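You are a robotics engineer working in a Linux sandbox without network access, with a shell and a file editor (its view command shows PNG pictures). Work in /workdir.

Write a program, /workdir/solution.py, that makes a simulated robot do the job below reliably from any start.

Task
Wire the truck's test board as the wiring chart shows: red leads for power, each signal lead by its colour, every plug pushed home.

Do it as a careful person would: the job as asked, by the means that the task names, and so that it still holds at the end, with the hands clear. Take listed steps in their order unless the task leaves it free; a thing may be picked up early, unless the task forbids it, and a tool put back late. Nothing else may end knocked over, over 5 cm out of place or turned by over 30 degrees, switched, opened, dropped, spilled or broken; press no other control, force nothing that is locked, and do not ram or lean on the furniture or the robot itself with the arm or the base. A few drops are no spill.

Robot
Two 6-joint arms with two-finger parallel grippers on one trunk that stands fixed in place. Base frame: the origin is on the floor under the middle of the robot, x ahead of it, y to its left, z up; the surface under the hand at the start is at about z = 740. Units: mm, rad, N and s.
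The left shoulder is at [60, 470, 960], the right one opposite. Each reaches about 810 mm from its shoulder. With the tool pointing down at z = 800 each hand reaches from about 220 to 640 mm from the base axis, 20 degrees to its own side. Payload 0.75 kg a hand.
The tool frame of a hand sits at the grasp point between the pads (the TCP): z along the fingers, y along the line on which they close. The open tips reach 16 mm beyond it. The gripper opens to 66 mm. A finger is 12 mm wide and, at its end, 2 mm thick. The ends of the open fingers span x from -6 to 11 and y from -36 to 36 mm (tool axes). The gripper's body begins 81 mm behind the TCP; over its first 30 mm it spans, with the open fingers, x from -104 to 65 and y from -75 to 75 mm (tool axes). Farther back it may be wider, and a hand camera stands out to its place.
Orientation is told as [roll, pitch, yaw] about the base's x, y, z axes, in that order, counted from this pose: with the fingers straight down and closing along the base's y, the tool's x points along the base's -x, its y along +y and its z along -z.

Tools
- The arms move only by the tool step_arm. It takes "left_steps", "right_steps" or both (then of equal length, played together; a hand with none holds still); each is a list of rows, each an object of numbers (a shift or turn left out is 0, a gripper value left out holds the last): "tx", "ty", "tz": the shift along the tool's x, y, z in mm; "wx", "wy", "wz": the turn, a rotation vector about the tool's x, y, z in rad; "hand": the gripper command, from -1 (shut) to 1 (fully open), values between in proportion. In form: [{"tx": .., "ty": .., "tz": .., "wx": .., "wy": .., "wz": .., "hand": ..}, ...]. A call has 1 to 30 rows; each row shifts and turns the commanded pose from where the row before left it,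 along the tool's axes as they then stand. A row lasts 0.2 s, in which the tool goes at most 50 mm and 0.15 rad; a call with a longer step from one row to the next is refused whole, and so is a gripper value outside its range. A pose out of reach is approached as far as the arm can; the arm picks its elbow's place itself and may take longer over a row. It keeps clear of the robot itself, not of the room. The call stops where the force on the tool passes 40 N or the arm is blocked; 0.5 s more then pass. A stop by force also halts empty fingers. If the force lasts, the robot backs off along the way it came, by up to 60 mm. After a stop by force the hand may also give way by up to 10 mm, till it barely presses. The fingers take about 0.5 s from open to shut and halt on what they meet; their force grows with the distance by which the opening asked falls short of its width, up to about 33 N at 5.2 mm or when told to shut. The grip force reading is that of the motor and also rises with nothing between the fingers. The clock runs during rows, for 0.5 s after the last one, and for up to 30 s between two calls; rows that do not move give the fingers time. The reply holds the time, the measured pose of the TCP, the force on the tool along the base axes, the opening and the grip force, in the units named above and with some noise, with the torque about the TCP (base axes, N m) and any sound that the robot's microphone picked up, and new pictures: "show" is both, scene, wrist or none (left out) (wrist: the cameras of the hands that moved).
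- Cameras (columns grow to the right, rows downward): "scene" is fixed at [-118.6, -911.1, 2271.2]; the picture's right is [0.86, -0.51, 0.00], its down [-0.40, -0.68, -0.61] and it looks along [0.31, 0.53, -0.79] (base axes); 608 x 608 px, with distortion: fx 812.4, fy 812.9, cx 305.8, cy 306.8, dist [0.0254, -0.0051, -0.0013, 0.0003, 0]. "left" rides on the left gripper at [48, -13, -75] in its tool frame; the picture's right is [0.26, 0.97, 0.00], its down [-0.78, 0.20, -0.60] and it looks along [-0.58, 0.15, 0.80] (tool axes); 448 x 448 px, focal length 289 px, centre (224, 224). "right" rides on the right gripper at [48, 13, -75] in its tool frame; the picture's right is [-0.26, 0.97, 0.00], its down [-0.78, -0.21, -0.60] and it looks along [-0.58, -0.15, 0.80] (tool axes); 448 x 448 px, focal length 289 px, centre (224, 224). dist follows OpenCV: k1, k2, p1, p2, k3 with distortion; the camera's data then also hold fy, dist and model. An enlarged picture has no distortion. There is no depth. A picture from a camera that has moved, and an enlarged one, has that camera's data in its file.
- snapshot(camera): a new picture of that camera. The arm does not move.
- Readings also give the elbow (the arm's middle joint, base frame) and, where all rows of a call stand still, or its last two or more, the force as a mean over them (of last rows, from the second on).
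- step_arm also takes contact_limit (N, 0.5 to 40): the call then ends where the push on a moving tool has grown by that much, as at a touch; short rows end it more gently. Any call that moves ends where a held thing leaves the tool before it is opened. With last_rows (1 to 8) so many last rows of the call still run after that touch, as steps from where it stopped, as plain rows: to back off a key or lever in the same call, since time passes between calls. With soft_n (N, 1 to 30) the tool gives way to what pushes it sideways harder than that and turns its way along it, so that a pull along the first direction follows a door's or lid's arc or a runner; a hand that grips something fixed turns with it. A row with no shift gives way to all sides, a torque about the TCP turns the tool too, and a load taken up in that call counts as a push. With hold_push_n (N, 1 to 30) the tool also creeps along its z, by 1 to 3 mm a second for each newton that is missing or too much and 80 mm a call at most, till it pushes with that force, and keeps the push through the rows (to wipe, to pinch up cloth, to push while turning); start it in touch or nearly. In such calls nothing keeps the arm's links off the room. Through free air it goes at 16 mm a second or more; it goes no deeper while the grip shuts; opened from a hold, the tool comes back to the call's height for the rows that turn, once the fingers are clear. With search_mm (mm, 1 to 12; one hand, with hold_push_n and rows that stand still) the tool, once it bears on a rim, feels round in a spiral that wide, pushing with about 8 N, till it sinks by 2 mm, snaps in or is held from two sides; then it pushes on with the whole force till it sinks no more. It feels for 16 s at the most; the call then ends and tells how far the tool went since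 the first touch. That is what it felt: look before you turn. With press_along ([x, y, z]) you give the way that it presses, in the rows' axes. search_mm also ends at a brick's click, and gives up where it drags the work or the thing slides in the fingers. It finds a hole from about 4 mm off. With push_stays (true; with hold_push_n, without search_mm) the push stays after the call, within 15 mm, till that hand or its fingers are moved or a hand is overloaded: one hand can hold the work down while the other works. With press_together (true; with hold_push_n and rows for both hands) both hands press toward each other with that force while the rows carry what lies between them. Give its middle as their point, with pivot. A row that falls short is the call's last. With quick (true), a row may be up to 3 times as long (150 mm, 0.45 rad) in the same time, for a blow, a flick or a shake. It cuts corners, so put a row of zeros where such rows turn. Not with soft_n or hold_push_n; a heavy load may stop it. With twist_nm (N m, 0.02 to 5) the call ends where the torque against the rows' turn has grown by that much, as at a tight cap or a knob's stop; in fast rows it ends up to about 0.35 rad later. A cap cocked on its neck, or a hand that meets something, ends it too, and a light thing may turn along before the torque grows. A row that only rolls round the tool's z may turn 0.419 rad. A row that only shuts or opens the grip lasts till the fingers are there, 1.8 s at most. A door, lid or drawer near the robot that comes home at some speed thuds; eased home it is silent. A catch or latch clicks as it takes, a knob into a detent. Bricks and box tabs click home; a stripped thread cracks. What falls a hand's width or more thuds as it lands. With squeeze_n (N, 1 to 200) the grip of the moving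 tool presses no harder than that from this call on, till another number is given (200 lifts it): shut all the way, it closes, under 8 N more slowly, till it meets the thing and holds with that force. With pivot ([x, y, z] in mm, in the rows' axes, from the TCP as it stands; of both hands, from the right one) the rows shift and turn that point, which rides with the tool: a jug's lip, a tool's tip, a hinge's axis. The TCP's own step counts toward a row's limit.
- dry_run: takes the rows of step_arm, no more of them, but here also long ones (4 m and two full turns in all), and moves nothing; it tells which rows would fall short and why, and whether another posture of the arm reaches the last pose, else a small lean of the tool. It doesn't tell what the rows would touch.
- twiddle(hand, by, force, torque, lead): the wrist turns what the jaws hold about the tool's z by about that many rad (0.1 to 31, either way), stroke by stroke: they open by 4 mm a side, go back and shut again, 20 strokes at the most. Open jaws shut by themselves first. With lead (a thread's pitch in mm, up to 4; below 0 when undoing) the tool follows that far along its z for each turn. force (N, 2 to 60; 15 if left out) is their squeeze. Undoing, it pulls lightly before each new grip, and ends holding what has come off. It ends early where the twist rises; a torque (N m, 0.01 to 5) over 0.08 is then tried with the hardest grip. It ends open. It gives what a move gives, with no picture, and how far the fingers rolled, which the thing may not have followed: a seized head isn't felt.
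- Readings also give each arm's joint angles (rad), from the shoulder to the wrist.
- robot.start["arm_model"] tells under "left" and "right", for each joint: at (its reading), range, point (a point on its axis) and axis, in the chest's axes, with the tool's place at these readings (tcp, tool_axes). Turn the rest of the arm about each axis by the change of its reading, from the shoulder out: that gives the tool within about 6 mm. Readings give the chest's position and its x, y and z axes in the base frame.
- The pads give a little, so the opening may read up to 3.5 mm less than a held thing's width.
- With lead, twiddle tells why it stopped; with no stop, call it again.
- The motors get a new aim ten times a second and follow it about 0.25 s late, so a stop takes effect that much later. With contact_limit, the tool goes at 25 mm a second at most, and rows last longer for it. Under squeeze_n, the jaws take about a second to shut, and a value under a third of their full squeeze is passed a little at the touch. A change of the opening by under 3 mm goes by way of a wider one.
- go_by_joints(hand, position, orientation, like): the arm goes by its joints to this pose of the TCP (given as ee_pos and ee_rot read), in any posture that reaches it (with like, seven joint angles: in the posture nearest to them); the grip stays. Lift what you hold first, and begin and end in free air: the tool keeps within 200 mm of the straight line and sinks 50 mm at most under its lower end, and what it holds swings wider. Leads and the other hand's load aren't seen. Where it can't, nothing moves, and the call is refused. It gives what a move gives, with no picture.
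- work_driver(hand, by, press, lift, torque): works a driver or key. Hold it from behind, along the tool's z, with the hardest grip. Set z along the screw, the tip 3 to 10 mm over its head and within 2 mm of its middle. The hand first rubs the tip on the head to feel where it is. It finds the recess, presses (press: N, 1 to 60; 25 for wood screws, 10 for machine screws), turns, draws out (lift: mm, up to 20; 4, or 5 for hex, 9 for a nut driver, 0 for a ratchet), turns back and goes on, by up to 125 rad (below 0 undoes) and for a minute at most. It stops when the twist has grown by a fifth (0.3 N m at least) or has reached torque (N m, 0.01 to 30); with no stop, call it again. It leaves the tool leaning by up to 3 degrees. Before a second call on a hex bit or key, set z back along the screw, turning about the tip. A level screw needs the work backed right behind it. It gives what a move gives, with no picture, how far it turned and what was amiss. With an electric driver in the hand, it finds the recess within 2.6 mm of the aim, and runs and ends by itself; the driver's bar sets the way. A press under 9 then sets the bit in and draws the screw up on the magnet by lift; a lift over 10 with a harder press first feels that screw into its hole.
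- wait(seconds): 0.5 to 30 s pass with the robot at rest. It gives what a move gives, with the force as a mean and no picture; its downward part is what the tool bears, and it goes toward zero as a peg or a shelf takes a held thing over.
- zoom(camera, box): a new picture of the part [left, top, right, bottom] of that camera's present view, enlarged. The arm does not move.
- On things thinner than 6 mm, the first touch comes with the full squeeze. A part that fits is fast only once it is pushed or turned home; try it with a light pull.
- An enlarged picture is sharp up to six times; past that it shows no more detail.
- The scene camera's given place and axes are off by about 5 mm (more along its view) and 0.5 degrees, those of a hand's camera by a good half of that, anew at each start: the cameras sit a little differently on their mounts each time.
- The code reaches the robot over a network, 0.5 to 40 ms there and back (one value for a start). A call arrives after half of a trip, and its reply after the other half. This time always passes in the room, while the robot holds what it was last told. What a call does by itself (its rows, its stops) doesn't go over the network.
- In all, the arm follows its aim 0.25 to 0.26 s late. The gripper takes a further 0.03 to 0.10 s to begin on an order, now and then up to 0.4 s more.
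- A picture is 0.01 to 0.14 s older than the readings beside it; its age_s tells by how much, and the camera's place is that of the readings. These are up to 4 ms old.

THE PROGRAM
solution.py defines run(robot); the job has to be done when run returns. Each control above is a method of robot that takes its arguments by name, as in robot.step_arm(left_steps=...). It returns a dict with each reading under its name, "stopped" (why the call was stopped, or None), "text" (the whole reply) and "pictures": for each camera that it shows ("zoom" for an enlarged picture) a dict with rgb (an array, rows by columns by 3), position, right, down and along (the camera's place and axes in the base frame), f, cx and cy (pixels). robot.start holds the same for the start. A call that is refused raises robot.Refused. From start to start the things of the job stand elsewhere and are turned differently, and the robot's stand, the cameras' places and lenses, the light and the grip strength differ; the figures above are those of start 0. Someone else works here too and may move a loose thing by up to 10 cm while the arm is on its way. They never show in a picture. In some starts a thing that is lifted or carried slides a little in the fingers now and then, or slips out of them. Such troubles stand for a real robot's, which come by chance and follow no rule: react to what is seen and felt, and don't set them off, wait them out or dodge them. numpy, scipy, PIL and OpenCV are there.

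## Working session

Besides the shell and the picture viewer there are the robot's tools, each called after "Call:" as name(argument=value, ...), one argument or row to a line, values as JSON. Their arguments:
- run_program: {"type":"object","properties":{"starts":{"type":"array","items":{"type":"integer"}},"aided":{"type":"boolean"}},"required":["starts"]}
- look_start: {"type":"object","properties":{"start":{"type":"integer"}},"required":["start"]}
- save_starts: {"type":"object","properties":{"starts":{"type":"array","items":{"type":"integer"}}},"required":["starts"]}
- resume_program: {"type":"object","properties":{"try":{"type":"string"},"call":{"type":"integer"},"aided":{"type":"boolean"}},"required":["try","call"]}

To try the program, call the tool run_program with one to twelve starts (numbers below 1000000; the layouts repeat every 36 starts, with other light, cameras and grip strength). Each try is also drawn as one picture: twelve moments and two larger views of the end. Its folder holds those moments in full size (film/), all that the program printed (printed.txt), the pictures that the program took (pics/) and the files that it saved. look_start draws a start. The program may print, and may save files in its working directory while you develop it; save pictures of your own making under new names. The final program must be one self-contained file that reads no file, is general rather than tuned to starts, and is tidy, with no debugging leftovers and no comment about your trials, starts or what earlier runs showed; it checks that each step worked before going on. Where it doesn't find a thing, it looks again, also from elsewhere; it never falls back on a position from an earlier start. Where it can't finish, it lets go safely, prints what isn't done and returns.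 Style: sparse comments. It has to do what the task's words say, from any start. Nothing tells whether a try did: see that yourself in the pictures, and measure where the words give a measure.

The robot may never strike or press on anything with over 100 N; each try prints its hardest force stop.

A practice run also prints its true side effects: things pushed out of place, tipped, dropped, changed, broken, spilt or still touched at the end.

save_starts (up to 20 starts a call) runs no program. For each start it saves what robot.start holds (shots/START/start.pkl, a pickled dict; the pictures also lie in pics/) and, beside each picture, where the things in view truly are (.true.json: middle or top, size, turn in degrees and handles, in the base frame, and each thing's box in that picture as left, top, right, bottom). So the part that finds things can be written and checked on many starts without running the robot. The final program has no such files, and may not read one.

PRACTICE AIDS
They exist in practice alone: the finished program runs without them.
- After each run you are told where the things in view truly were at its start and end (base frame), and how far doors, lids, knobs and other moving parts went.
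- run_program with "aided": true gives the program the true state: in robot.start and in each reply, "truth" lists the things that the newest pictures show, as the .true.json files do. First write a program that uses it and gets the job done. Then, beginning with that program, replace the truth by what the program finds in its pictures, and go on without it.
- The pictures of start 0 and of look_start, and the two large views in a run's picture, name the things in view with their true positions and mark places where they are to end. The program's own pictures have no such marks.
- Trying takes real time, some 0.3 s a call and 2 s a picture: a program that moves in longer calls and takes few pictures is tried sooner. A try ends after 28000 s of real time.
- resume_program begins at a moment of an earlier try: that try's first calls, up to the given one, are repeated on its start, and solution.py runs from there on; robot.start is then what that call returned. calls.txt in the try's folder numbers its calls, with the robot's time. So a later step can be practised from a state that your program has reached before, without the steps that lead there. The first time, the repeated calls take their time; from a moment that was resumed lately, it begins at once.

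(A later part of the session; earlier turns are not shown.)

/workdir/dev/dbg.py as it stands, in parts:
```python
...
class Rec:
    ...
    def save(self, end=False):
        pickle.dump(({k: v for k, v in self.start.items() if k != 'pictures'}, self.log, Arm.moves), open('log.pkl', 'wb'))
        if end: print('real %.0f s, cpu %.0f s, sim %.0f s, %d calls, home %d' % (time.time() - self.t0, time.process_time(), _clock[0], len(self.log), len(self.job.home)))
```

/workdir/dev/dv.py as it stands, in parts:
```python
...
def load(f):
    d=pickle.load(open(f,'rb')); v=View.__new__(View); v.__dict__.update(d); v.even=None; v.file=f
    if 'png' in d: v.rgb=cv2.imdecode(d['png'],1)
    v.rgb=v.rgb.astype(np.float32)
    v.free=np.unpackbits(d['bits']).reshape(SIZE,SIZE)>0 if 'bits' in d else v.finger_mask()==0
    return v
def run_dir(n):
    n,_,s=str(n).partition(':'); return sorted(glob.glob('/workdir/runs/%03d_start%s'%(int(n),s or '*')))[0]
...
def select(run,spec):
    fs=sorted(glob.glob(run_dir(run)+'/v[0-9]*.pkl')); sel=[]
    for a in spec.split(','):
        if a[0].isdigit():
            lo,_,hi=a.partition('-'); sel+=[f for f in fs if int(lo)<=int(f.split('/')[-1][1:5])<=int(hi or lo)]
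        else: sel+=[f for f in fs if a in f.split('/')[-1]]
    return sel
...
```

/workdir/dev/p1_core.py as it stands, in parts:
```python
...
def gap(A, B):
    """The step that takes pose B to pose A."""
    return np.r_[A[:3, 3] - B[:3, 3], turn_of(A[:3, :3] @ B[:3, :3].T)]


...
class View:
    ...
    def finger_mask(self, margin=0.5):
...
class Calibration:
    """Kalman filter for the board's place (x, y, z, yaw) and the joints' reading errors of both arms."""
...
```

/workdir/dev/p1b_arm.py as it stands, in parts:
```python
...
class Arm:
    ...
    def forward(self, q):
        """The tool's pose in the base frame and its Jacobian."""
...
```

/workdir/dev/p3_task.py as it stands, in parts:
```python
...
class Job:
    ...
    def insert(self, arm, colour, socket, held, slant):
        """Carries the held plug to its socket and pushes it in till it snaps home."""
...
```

View /workdir/out/m.png

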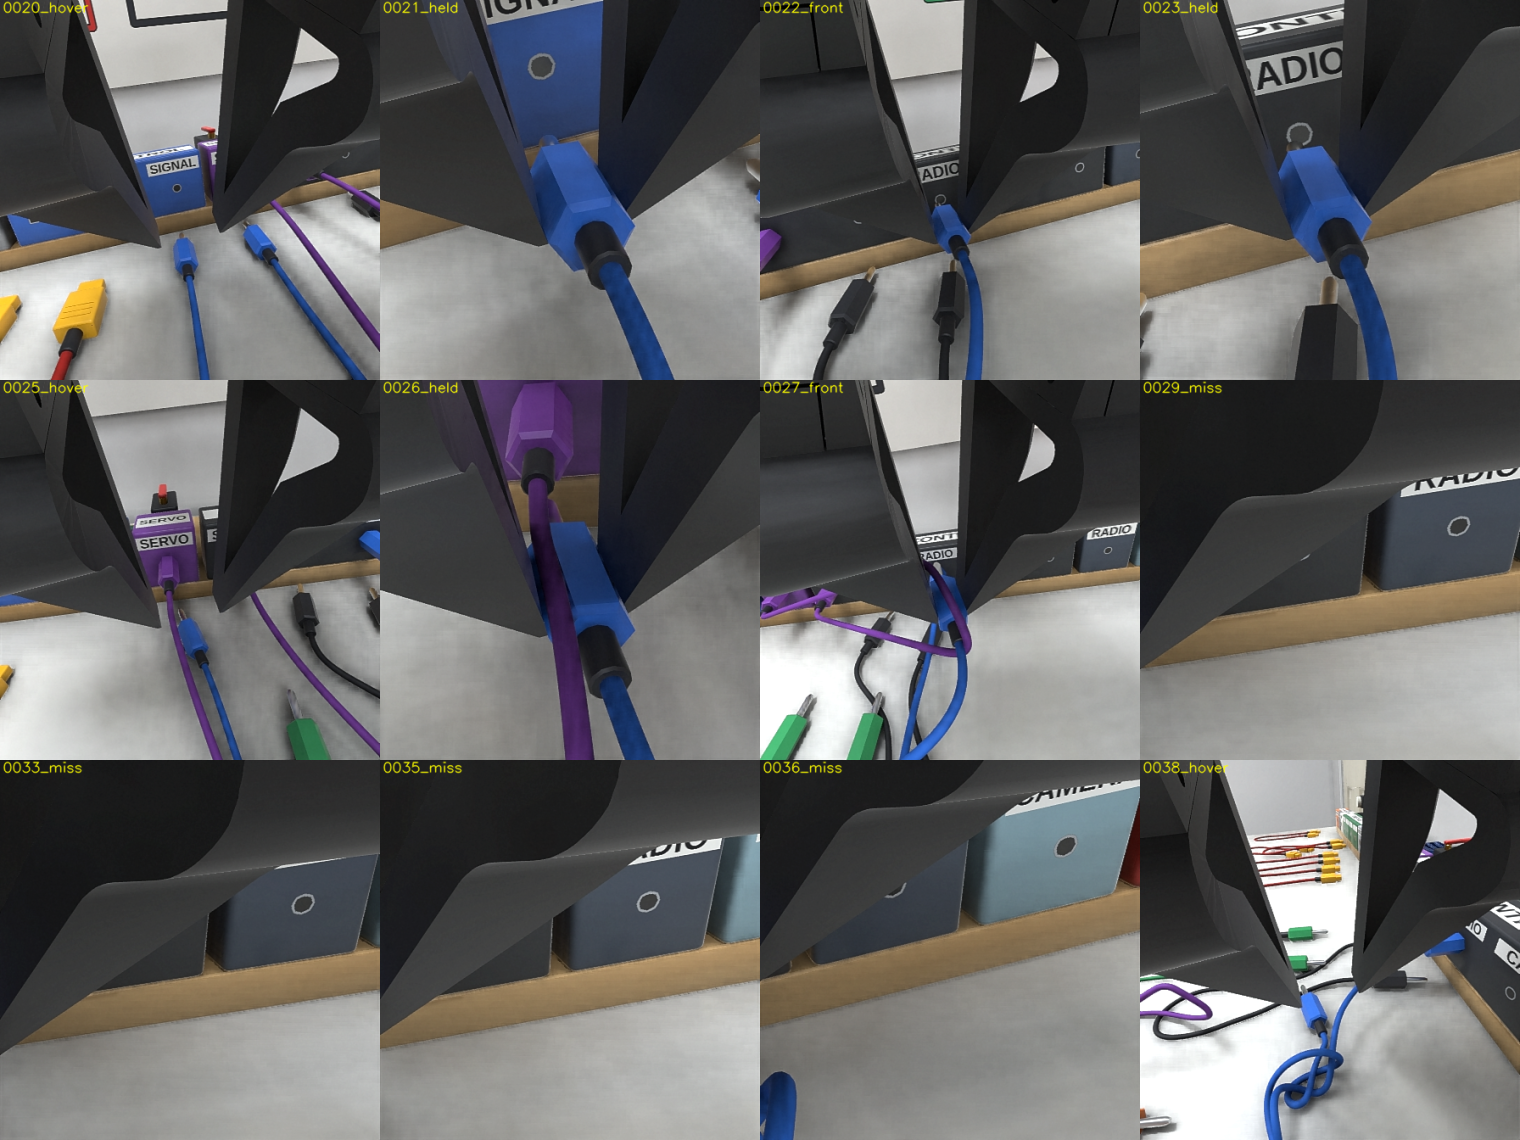

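```bash
cd /workdir && grep -n -A32 '^ 759 v118' runs/015_start0/notes.txt | cut -c1-130; grep -A12 '^1808 v300' runs/015_start0/notes.txt | cut -c1-130;  python3 dev/dv.py 15 3,118-124,301-304
```

```text
331: 759 v118 plan yellow 7 [-44. 163.] 0 deg cost 0.0 left 30 [-0. -0. -0.] None
332- 764 v119  hover 0.89 [-43.9 163.8 -30.6] [ 2.8 -1.6 -2.8]
333- 766 v119  down [ 2.3 -6.1  4.5] [-1.2  1.4  1.1]
334- 768 v120  held 0.94 [11.2  0.3 13.4] [ 4.3  0.3 -3.1] [1.5 0.6 2. ] 14.8
335- 771 v121  front True 0.72 [-12.4  -4.2   3.7] [ 0.8  0.8  1.3 -0.6  0.8  1.2]
336- 771 v121  zoom True 0.58 [-12.4  -4.1   3.7]
337- 771 v122  held 0.93 [11.3  0.3 13. ] [ 0.2 -0.1 -0.4] [-0.1  0.2 -0.1] 14.8
338- 773 v122  pre [-2.  -1.1  1. ]
339- 775 v122  try [-0.2 -1.8 -2.4] [-7.3  4.6  2.8]
340- 777 v122  push 10.0 [-0.  -6.7 -5.7] [-9.   4.6  1.9] 
341- 779 v123  pre [-3.9 -1.5 -0.9]
342- 781 v123  try [ 0.6 -1.3 -0.4] [-7.9  5.9  4.5]
343- 782 v123  push 10.0 [ 0.6 -1.8 -0.8] [-16.5  11.5   9. ] 
344- 785 v124  pre [-3.5 -1.4 -0.3]
345- 787 v124  try [ 1.  -0.7  0.4] [-8.9  6.3  4.5]
346- 788 v124  push 10.0 [ 1.5 -1.1  0.1] [-18.1  13.2  10. ] 
347- 790 v124  push 14.0 [ 3.8 -0.8 -1.8] [-22.1  16.7  12.5] 
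348- 791 v124  push 18.0 [ 4.  -1.  -1.9] [-28.6  20.5  17. ] 
349- 793 v125  pre [-1.8  1.  -2. ]
350- 796 v125  try [ 1.  -1.2 -0.5] [-4.2  3.6  0.5]
351- 797 v125  push 10.0 [ 1.6 -1.6 -1.1] [-17.2  11.3   7.7] 
352- 798 v125  push 14.0 [ 2.6 -1.6 -3.3] [-20.9  15.9   9.7] 
353- 799 v125  push 18.0 [ 3.9 -1.2 -4.1] [-24.3  17.   12.2] 
354- 802 v126  pre [-3.6 -0.2  0.5]
355- 804 v126  try [ 1.9 -1.2 -1. ] [-6.1  4.9  0.9]
356- 805 v126  push 10.0 [ 3.5 -1.  -3.5] [-10.1   8.6   3.1] 
357- 806 v126  push 14.0 [ 3.8 -1.  -3.7] [-15.6  11.    7.1] 
358- 807 v126  push 18.0 [ 3.9 -1.1 -3.5] [-24.6  17.6  11.7] 
359- 810 v127  pre [-2.5  1.1 -0.2]
360- 812 v127  try [ 2.2 -1.2 -0.9] [-4.8  2.8  0.7]
361- 813 v127  push 10.0 [ 2.4 -1.4 -2.6] [-11.7   7.8   4. ] 
362- 814 v127  push 14.0 [ 3.  -1.5 -3. ] [-17.   12.9   8.1] 
363- 816 v127  push 18.0 [ 4.  -1.1 -3.1] [-29.1  20.1  15.9] 
1808 v300 plan yellow 4 [-22. 223.] 0 deg cost 0.3 left 25 [-0. -0. -0.] None
1813 v301  hover 0.96 [-21.2 225.5 -29.3] [ 1.  -1.4 -0.6]
1815 v301  down [-0.7  2.5  2. ] [-1.  1.  1.]
1817 v302  held 0.93 [ 5.5  0.1 14.1] [ 3.2  0.1 -1.6] [-2.1  0.6 -0.4] 14.8
1820 v303  front True 0.75 [-12.5   2.4  -0.1] [ 0.6  0.6  1.8 -0.5  0.5  1. ]
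1820 v303  zoom True 0.59 [-12.4   2.3  -0.1]
1820 v304  held 0.92 [ 5.5  0.1 14. ] [ 0.   0.  -0.1] [ 0.1 -0.   0. ] 14.8
1822 v304  pre [-3.7  0.6  1.1]
1824 v304  try [ 1.  -0.4 -0. ] [-6.6  2.5  3.1]
1826 v304  push 10.0 [ 1.9 -0.4 -0.1] [-17.1   7.4  11.2] 
1827 v304  push 14.0 [ 7.4 -0.3  0. ] [-12.7   6.1   7.3] snap
1834 v304  pairs [(7, 9, 26), (4, 8, 48), (2, 3, 31), (0, 1, 28)]
1834 v305 plan yellow 2 [-22. 261.] 0 deg cost 0.6 left 20 [-0. -0. -0.] None
```

View /workdir/out/m.png

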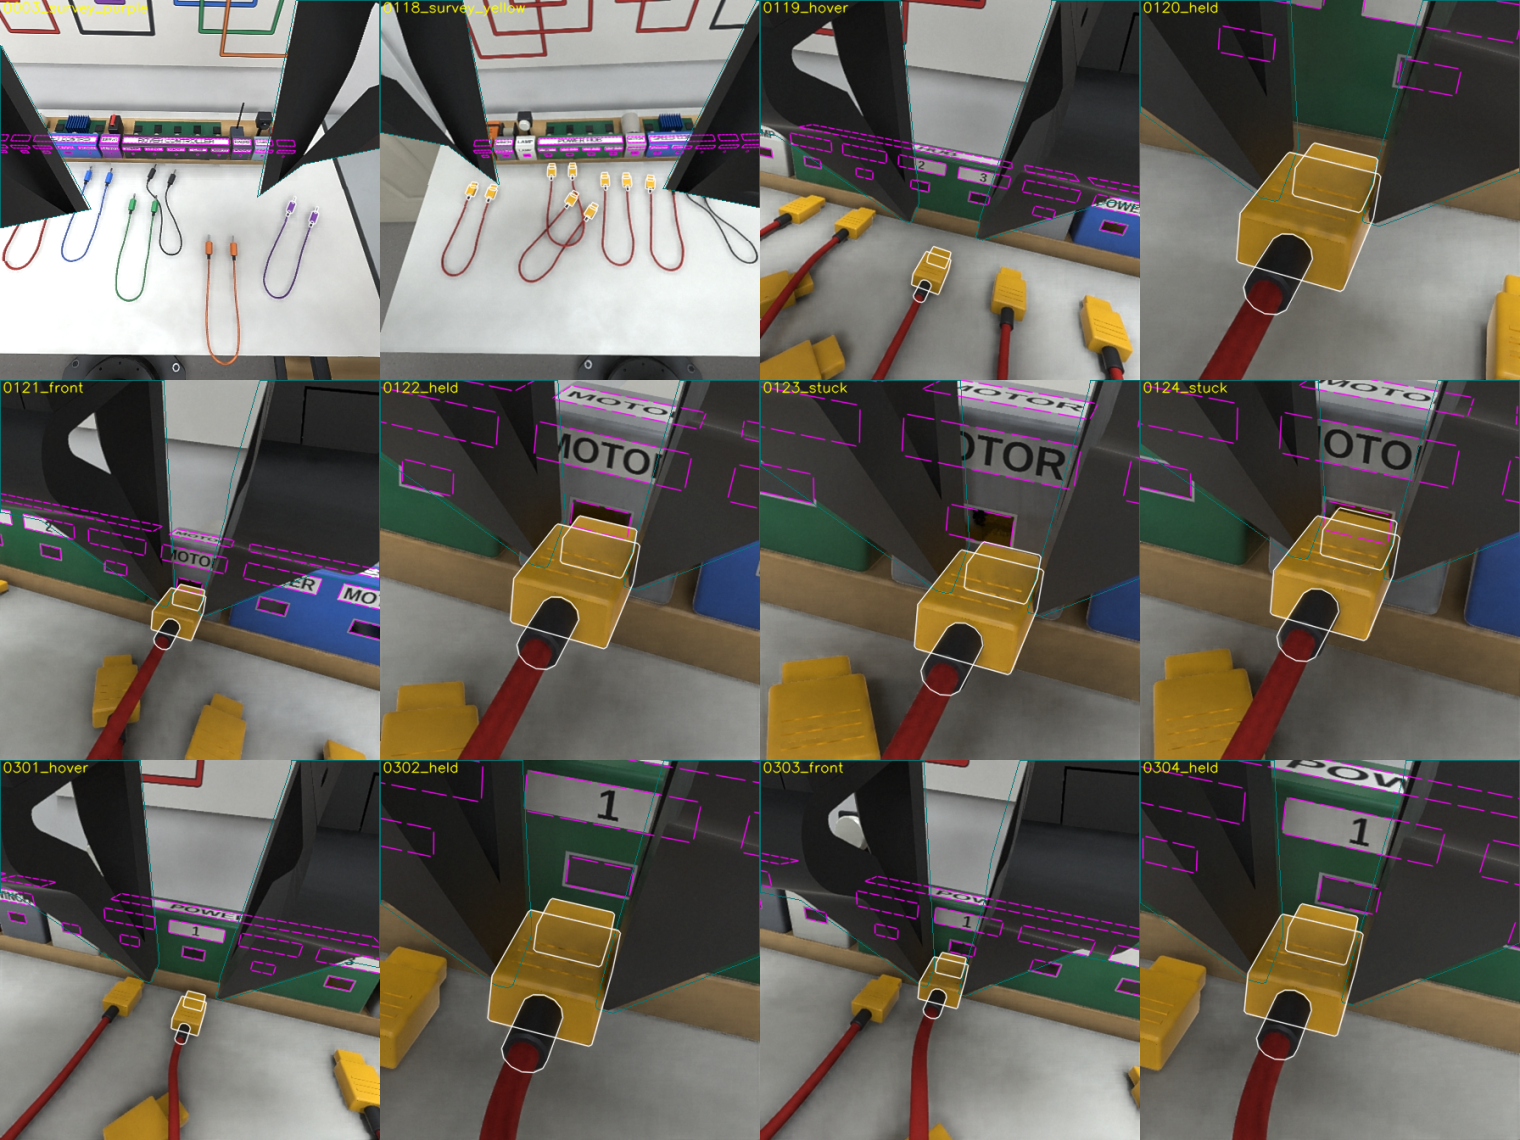

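```bash
cd /workdir && cat > dev/n8.py <<'E'
from dv import *
np.set_printoptions(precision=1)
st,log,mv=pickle.load(open(run_dir(sys.argv[1])+'/log.pkl','rb'))
lo,hi=int(sys.argv[2]),int(sys.argv[3])
for i,(free,before,goal,aim,q,way,state) in list(enumerate(mv))[lo:hi]:
    print(i,'F' if free else '-','trav',np.round((goal-before)*1e3).astype(int),'way',way.astype(int),'lag',np.round((aim-q)*1e3).astype(int),'err',np.round((q-goal)*1e3).astype(int))
E
python3 dev/n8.py 15 0 36; ls runs/015_start0/pics | head -20 | tr '\n' ' '; python3 - <<'E'
import sys; sys.path.insert(0,'/workdir/dev')
from dv import *
v=load(select(15,'3')[0]); print(v.width, v.free.mean(), (v.finger_mask()==0).mean()); v.width=0; print((v.finger_mask()==0).mean())
E
```

```text
0 F trav [  46 -173  302 -169 -335 -161] way [ 1 -1  1 -1 -1 -1] lag [  2 -15   7  -4  -8  -3] err [ 0  4 -1 -6  5 -4]
1 F trav [ -20  -49  266 -159 -429 -207] way [-1 -1  1 -1 -1 -1] lag [ -2 -16   8  -4  -4   0] err [ 0  5 -2 -6  1 -7]
2 F trav [-571 -389  330  207  254 -386] way [-1 -1  1  1  1 -1] lag [  5 -10   3  -4  10  11] err [ -7  -4   4  16  -9 -14]
3 F trav [ -86 -115 -138  203  620 -205] way [-1 -1 -1  1  1 -1] lag [ -5  -8 -17   4  15  -9] err [  3  -8  12   8 -12   8]
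4 F trav [ -370   290   790 -1194 -1271  1410] way [-1  1  1 -1 -1  1] lag [-5  9  4 -3  7 -4] err [ 0  5  1 -4 -7  8]
5 - trav [ -68  159  -62 -261  -68  194] way [-1  1 -1 -1 -1  1] lag [-12   8  -2 -19   0   9] err [  7   1 -12  15   6 -12]
6 F trav [   0  -80    5  170   21 -184] way [-1 -1  1  1  1 -1] lag [ -5 -14   4 -18  12   9] err [  0   3   0  25   5 -19]
7 F trav [  505   483 -1012   648   359  -763] way [-1  1 -1  1  1 -1] lag [-6  4 -5  1 -2 -9] err [ 1  4 -9 -9 15 11]
8 F trav [ -9  17 -27   4  -9 -20] way [-1  1 -1  1  1 -1] lag [-2  5 -2 -5 -1  0] err [-3  0 -4  4  3 -7]
9 - trav [ -7  17 -32   8   8 -17] way [-1  1 -1  1  1 -1] lag [-4  3 -5 -7  0  7] err [  0   2   1   4   0 -10]
10 - trav [ -7  11 -26   4   8  -6] way [-1  1 -1  1  1 -1] lag [-4  3 -3 -8 -2  5] err [ 0  2 -1  5  2 -9]
11 - trav [ -6   8 -19   2   4  -4] way [-1  1 -1  1  1 -1] lag [-8  6 -9 -8 -6 -4] err [ 4 -1  4  5  6  0]
12 - trav [ -9  11 -25   2   1 -13] way [-1  1 -1  1  1 -1] lag [-12  10 -16  -5  -7 -16] err [ 8 -5 12  2  7 13]
13 - trav [-13  15 -33   5   0 -26] way [-1  1 -1  1  1 -1] lag [-12   7 -11  -7 -13 -14] err [ 8 -2  6  4 13 11]
14 F trav [  26 -110   91    0   28   16] way [ 1 -1  1  0  1  1] lag [  0 -31  20  -6  -2   8] err [  0  15 -10   1   3 -11]
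15 F trav [ -63 -838  356  555  876 -558] way [-1 -1  1  1  1 -1] lag [-6 -3 -9  1 11 -8] err [  2 -18  25  -4 -12   8]
16 F trav [ -84  605  174 -563 -564 1834] way [-1  1  1 -1 -1  1] lag [-3  3  8 -9 -3  2] err [-3  5  2  6  3 -2]
17 - trav [ -52   67   49  -54 -125   42] way [-1  1  1 -1 -1  1] lag [ -7   9  11 -11  -2   7] err [ 4 -5 -3  3  0 -6]
18 F trav [  0 -60   4  16  48 -33] way [ 0 -1  1  1  1 -1] lag [ -2 -25  13  -5  -4  -1] err [ 1  6 -5  1 10 -4]
19 F trav [  158   156  -346   -27  -415 -1193] way [-1  1 -1  1  1 -1] lag [-4  2 -2  1  5 -4] err [ 1  0 -5 -5 -6  1]
20 F trav [-11  17 -18 -11  -2   2] way [-1  1 -1  1  1 -1] lag [-4  6 -4 -3  2 -2] err [ 0 -4  1  3  2 -1]
21 - trav [-11  20 -33  10   7 -24] way [-1  1 -1  1  1 -1] lag [-5  4 -5 -2  4 -3] err [ 1  0  2  1 -1  0]
22 - trav [ -8  11 -24   8   7 -16] way [-1  1 -1  1  1 -1] lag [-6  4 -8  1  3 -8] err [ 2 -1  5 -2  0  5]
23 - trav [ -8  10 -22  10   6 -18] way [-1  1 -1  1  1 -1] lag [ -9   6 -10   0  -1 -14] err [ 5 -2  7 -2  4 11]
24 - trav [-11  11 -25   9   2 -24] way [-1  1 -1  1  1 -1] lag [ -9   3  -2  -7 -11  -5] err [ 6  0 -2  5 14  3]
25 F trav [  26 -107   75    9   39    6] way [ 1 -1  1  1  1  1] lag [  2 -26   9  -3   5   2] err [-2  5  5  1 -2  1]
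26 F trav [  -8 -716  133  574  979 -572] way [-1 -1  1  1  1 -1] lag [ -7 -16   1  -2   4 -11] err [ 4 -8 10  0  0  8]
27 F trav [ 200  895 -356 -752 -890  849] way [ 1  1  1 -1 -1  1] lag [  0   2  25 -10 -22  13] err [ -1   5 -22   3  21 -16]
28 - trav [ -329   524  -937  1119  1094 -3697] way [ 1  1 -1  1 -1 -1] lag [0 0 0 0 0 0] err [  72 -212  279 -242 -240  776]
29 - trav [ -12   82 -290    6  207   28] way [-1  1 -1  1  1  1] lag [0 0 0 0 0 0] err [   6  -69  250   -7 -174  -23]
30 F trav [   65 -1217  1058  -119    -7  2075] way [ 1 -1  1 -1 -1  1] lag [ 0  5  0  0 -5 -4] err [  0 -27  11  -9  -9  12]
31 F trav [ 203  907 -352 -751 -883  853] way [ 1  1  1 -1 -1  1] lag [ -1  26 -17   2  -8 -12] err [  1 -17  20  -4   2  11]
32 - trav [ -330   555  -993  1129  1118 -3731] way [ 1  1 -1  1 -1 -1] lag [0 0 0 0 0 0] err [  43 -203  292 -165 -203  528]
33 F trav [ -17   88 -298   11  207   42] way [-1  1 -1  1  1  1] lag [   2   79 -205    7  109   34] err [  -8  -64  186   -1 -110  -43]
34 F trav [  113 -1234  1122  -216  -109  2349] way [ 1 -1  1 -1 -1  1] lag [17 -2 -6 -7 -4 24] err [-16  -4  -2   9   3 -26]
35 F trav [ 219  899 -360 -766 -886  875] way [ 1  1  1 -1 -1  1] lag [  7  14 -11  -8   4   9] err [-1  8  5  2 -7  2]
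000_left.json 000_left.png 000_right.json 000_right.png 000_scene.json 000_scene.png 001_zoom.json 001_zoom.png 002_zoom.json 002_zoom.png 004_left.json 004_left.png 005_zoom.json 005_zoom.png 008_right.json 008_right.png 009_zoom.json 009_zoom.png 013_right.json 013_right.png 65.9 0.8259078045280612 0.7697853555484694
0.4725864955357143
```

```bash
cd /workdir && cat > dev/n9.py <<'E'
from dv import *
np.set_printoptions(precision=1)
st,log,mv=pickle.load(open(run_dir(sys.argv[1])+'/log.pkl','rb'))
# left arm only (no stops): moves after the first with q0 pattern; use time order
idx=[i for i in range(len(mv))]
start=[i for i,m in enumerate(mv) if i>300][0]
D=[]
for i in range(len(mv)-1):
    free,before,goal,aim,q,way,state=mv[i]; nxt=mv[i+1][1]
    D.append((free,np.abs(goal-before).max(),aim-q,way,nxt-q,q-goal,goal-before,q))
lo,hi=int(sys.argv[2]),int(sys.argv[3])
for name,sel in (('small',lambda d:d[1]<.06),('mid',lambda d:.06<=d[1]<.35),('big',lambda d:d[1]>=.35)):
    S=[d for d in D[lo:hi] if d[0] and sel(d)]; print(name,len(S))
    lag,way,drift,err=(np.array([d[k] for d in S])*m for k,m in ((2,1e3),(3,1),(4,1e3),(5,1e3)))
    ok=np.abs(drift).max(1)<30
    for j in range(6):
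        p,n=lag[way[:,j]>0,j],lag[way[:,j]<0,j]
        f=lambda a:'%3d: %6.1f +-%4.1f'%(len(a),np.median(a),1.48*np.median(np.abs(a-np.median(a)))) if len(a) else '  0'+' '*15
        print('  j%d'%j,'plus',f(p),' minus',f(n),' err sd %.1f'%err[:,j].std(),' drift sd %.1f'%drift[ok,j].std())
E
python3 dev/n9.py 15 420 1400; python3 - <<'E'
import sys; sys.path.insert(0,'/workdir/dev')
from dv import *
v=load(select(15,'3')[0]); a=cv2.imread('runs/015_start0/pics/013_right.png')[...,::-1].copy()
v.width=0; m=v.finger_mask(); c,_=cv2.findContours(m,cv2.RETR_LIST,cv2.CHAIN_APPROX_NONE); cv2.drawContours(a,c,-1,(0,255,255),1)
b=np.uint8(v.rgb); b[~v.free]//=3
save('m',np.hstack([a[::-1,::-1],b[::-1,::-1]]))
E
```

```text
small 92
  j0 plus   0                 minus  77:   -4.5 +- 5.0  err sd 2.2  drift sd 0.2
  j1 plus  77:    1.4 +- 6.2  minus  15:  -32.8 +-10.3  err sd 4.0  drift sd 0.7
  j2 plus  12:    9.1 +-15.1  minus  80:   -8.5 +-10.7  err sd 6.0  drift sd 1.1
  j3 plus  92:   15.5 +- 8.6  minus   0                 err sd 5.7  drift sd 0.3
  j4 plus  85:    2.1 +- 8.4  minus   7:  -21.8 +- 2.9  err sd 5.9  drift sd 0.6
  j5 plus   0                 minus  92:  -24.0 +-10.4  err sd 6.3  drift sd 0.3
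mid 160
  j0 plus  62:    1.8 +- 5.1  minus  94:   -3.4 +- 3.9  err sd 2.7  drift sd 0.2
  j1 plus  94:    0.6 +- 8.2  minus  66:  -31.1 +-12.2  err sd 4.0  drift sd 0.8
  j2 plus  63:    9.7 +-13.2  minus  97:   -6.0 +-11.2  err sd 6.1  drift sd 1.2
  j3 plus 119:   11.4 +- 8.1  minus  41:   12.5 +- 7.3  err sd 6.0  drift sd 0.4
  j4 plus 127:    2.8 +-11.1  minus  33:   -9.5 +-14.1  err sd 5.5  drift sd 0.6
  j5 plus  41:  -24.0 +- 9.6  minus 119:  -21.0 +-18.5  err sd 10.0  drift sd 0.5
big 62
  j0 plus  17:   -6.6 +-17.7  minus  45:   -7.8 +- 9.8  err sd 9.4  drift sd 1.5
  j1 plus  37:   -1.0 +-12.5  minus  25:  -10.7 +-13.9  err sd 13.2  drift sd 1.3
  j2 plus  32:    5.6 +-11.3  minus  30:  -12.6 +-15.5  err sd 13.0  drift sd 2.2
  j3 plus  37:    9.3 +- 4.0  minus  25:   10.5 +- 9.2  err sd 14.1  drift sd 2.0
  j4 plus  35:   13.4 +-10.8  minus  27:   -4.3 +-14.4  err sd 14.9  drift sd 2.4
  j5 plus  28:  -22.2 +-15.6  minus  34:  -34.3 +-25.7  err sd 14.6  drift sd 2.0
```

View /workdir/out/m.png

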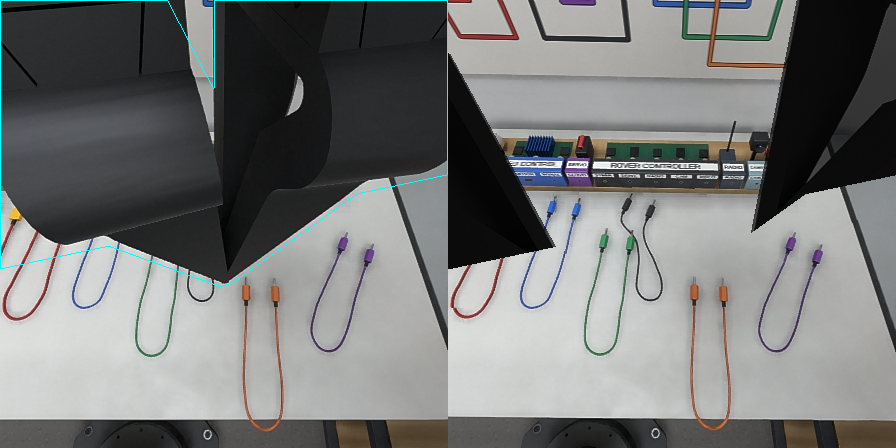

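```bash
cd /workdir && cat > dev/n10.py <<'E'
from dv import *
np.set_printoptions(precision=1)
st,log,mv=pickle.load(open(run_dir(sys.argv[1])+'/log.pkl','rb'))
class Rb: pass
r=Rb(); r.start=st; a=Arm(r,'left',Calibration())
last=None; n=0
for i,(free,before,goal,aim,q,way,state) in enumerate(mv):
    if i<380: continue
    if free and np.abs(goal-before).max()<.06 and way[1]>0:
        n+=1
        if n%3==0:
            g=gap(a.forward(aim)[0],a.forward(q)[0]); print(i,q.round(2).tolist(),'lag',np.round((aim-q)*1e3).astype(int),'cart',g[:3],g[3:]*1e3)
E
python3 dev/n10.py 15; grep STOP runs/015_start0/notes.txt | grep left | cut -c1-200
```

```text
413 [0.79, 0.82, 1.31, -0.52, 0.7, 1.14] lag [-2 -9  8  2  0 -4] cart [-0.2  1.9  2.4] [0.4 0.8 0. ]
451 [0.8, 0.82, 1.3, -0.57, 0.73, 1.17] lag [ 1 -1 -4  3  8  0] cart [-0.2 -0.2  1.3] [1.2 1.4 4.3]
504 [0.8, 0.82, 1.31, -0.56, 0.71, 1.18] lag [  2   9 -24  17  16 -21] cart [ 0.7 -3.4  0.6] [ 2.9  6.1 -4.9]
531 [0.8, 0.84, 1.28, -0.53, 0.74, 1.14] lag [  1   4 -14  19   6 -22] cart [ 0.1 -3.1  1.1] [-3.4  7.  -7.9]
543 [0.8, 0.83, 1.28, -0.52, 0.75, 1.13] lag [  0   3  -8  12  -2 -15] cart [ 0.5 -2.8  0.7] [-6.   2.1 -8.2]
561 [0.8, 0.83, 1.3, -0.57, 0.73, 1.19] lag [ -2   1 -11  18   4 -20] cart [ 0.8 -1.7  1.4] [-4.3  6.1 -4.8]
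570 [0.8, 0.84, 1.29, -0.57, 0.73, 1.19] lag [ -1  -2  -5  19  -1 -21] cart [-0.2 -2.   1.8] [-7.   6.7 -6.9]
579 [0.81, 0.83, 1.3, -0.58, 0.73, 1.2] lag [ -4   3 -14  25   5 -31] cart [ 1.5 -1.6  1.4] [-3.8  9.3 -7.8]
640 [0.85, 0.92, 1.12, -0.52, 0.8, 1.13] lag [ -2   0  -6  18  -4 -30] cart [ 0.2 -2.4  1.2] [ -4.4   5.4 -17.8]
653 [0.85, 0.92, 1.12, -0.52, 0.79, 1.13] lag [ -1   0  -7  14  -3 -23] cart [ 0.4 -2.4  1.3] [ -4.2   3.2 -14.2]
678 [0.73, 0.85, 1.28, -0.07, 0.47, 0.63] lag [-10   8 -23  32  12 -42] cart [ 5.2 -0.2  2.1] [-5.6  1.7 -8.7]
684 [0.73, 0.85, 1.27, -0.07, 0.48, 0.62] lag [-13   4 -17  28   2 -44] cart [7.1 1.5 3.1] [-7.5 -6.3 -9.1]
699 [0.88, 0.84, 1.38, -1.01, 0.54, 1.69] lag [ -7  -4  -1   6 -22 -19] cart [ 2.5 -2.   2.7] [-10.5  -0.9 -18.2]
708 [0.88, 0.85, 1.38, -1.01, 0.55, 1.69] lag [ -7  -4  -3   9 -22 -20] cart [ 2.6 -2.4  2.8] [-12.5  -0.1 -17.2]
717 [0.88, 0.85, 1.37, -1.01, 0.55, 1.69] lag [ -9 -11   6  11 -22 -28] cart [ 2.4 -0.1  4.2] [ -7.4   1.3 -19.5]
750 [0.86, 0.93, 1.09, -0.53, 0.85, 1.18] lag [ -1 -10  13   3 -21 -16] cart [ 0.2 -1.7  2.6] [ -7.9  -4.6 -21.1]
774 [0.86, 0.93, 1.09, -0.52, 0.84, 1.15] lag [ -5  -9   6   7 -18 -24] cart [ 2.5 -1.   3.6] [ -8.8  -4.7 -20.1]
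798 [0.85, 0.93, 1.08, -0.5, 0.84, 1.11] lag [ -5 -11  15   4 -19 -20] cart [1.  0.6 2.1] [ -4.3  -2.9 -19.4]
830 [0.58, 0.58, 1.76, -0.47, 0.45, 0.95] lag [-10   6 -16  21  -1 -49] cart [5.7 0.3 1.1] [  1.4  -3.2 -19.9]
851 [0.61, 0.74, 1.41, -0.18, 0.78, 0.75] lag [-14   5 -18  19   6 -49] cart [5.9 2.  1.8] [ -4.7   1.8 -22.4]
870 [0.6, 0.74, 1.41, -0.18, 0.78, 0.75] lag [-13   2 -13  21   2 -53] cart [4.9 1.5 2. ] [ -6.4   1.5 -26.5]
908 [0.67, 0.67, 1.63, -0.66, 0.52, 1.2] lag [-13  -1  -5  20 -14 -51] cart [4.7 1.4 1.8] [ -1.6  -1.5 -24.3]
995 [0.58, 0.79, 1.3, -0.08, 0.9, 0.57] lag [ -8  -4  -9  14   7 -42] cart [2.8 0.5 4.2] [ -6.8   0.5 -26. ]
1022 [0.59, 0.74, 1.43, -0.14, 0.72, 0.7] lag [ -9  -6   0  22  -6 -57] cart [2.7 0.6 3. ] [ -7.3  -3.5 -33.8]
1109 [0.75, 0.88, 1.22, -0.58, 1.1, 0.97] lag [ 0 10 -7  7  8 -7] cart [-1.5  0.4 -3.9] [ 6.3 11.9  0.7]
1172 [0.17, 0.52, 1.84, 0.01, 0.54, 0.19] lag [ -2  23 -30 -23  22   8] cart [ 4.3  2.4 -4.1] [16.5 12.5 -6.6]
2219 v367 STOP left stopped in row 3 (left hand): the force on the tool passed its limit at 40 N (the readings are from after the stop); the commanded pose is now the measured one [] [ 0.6  0.8  1.4 -
```

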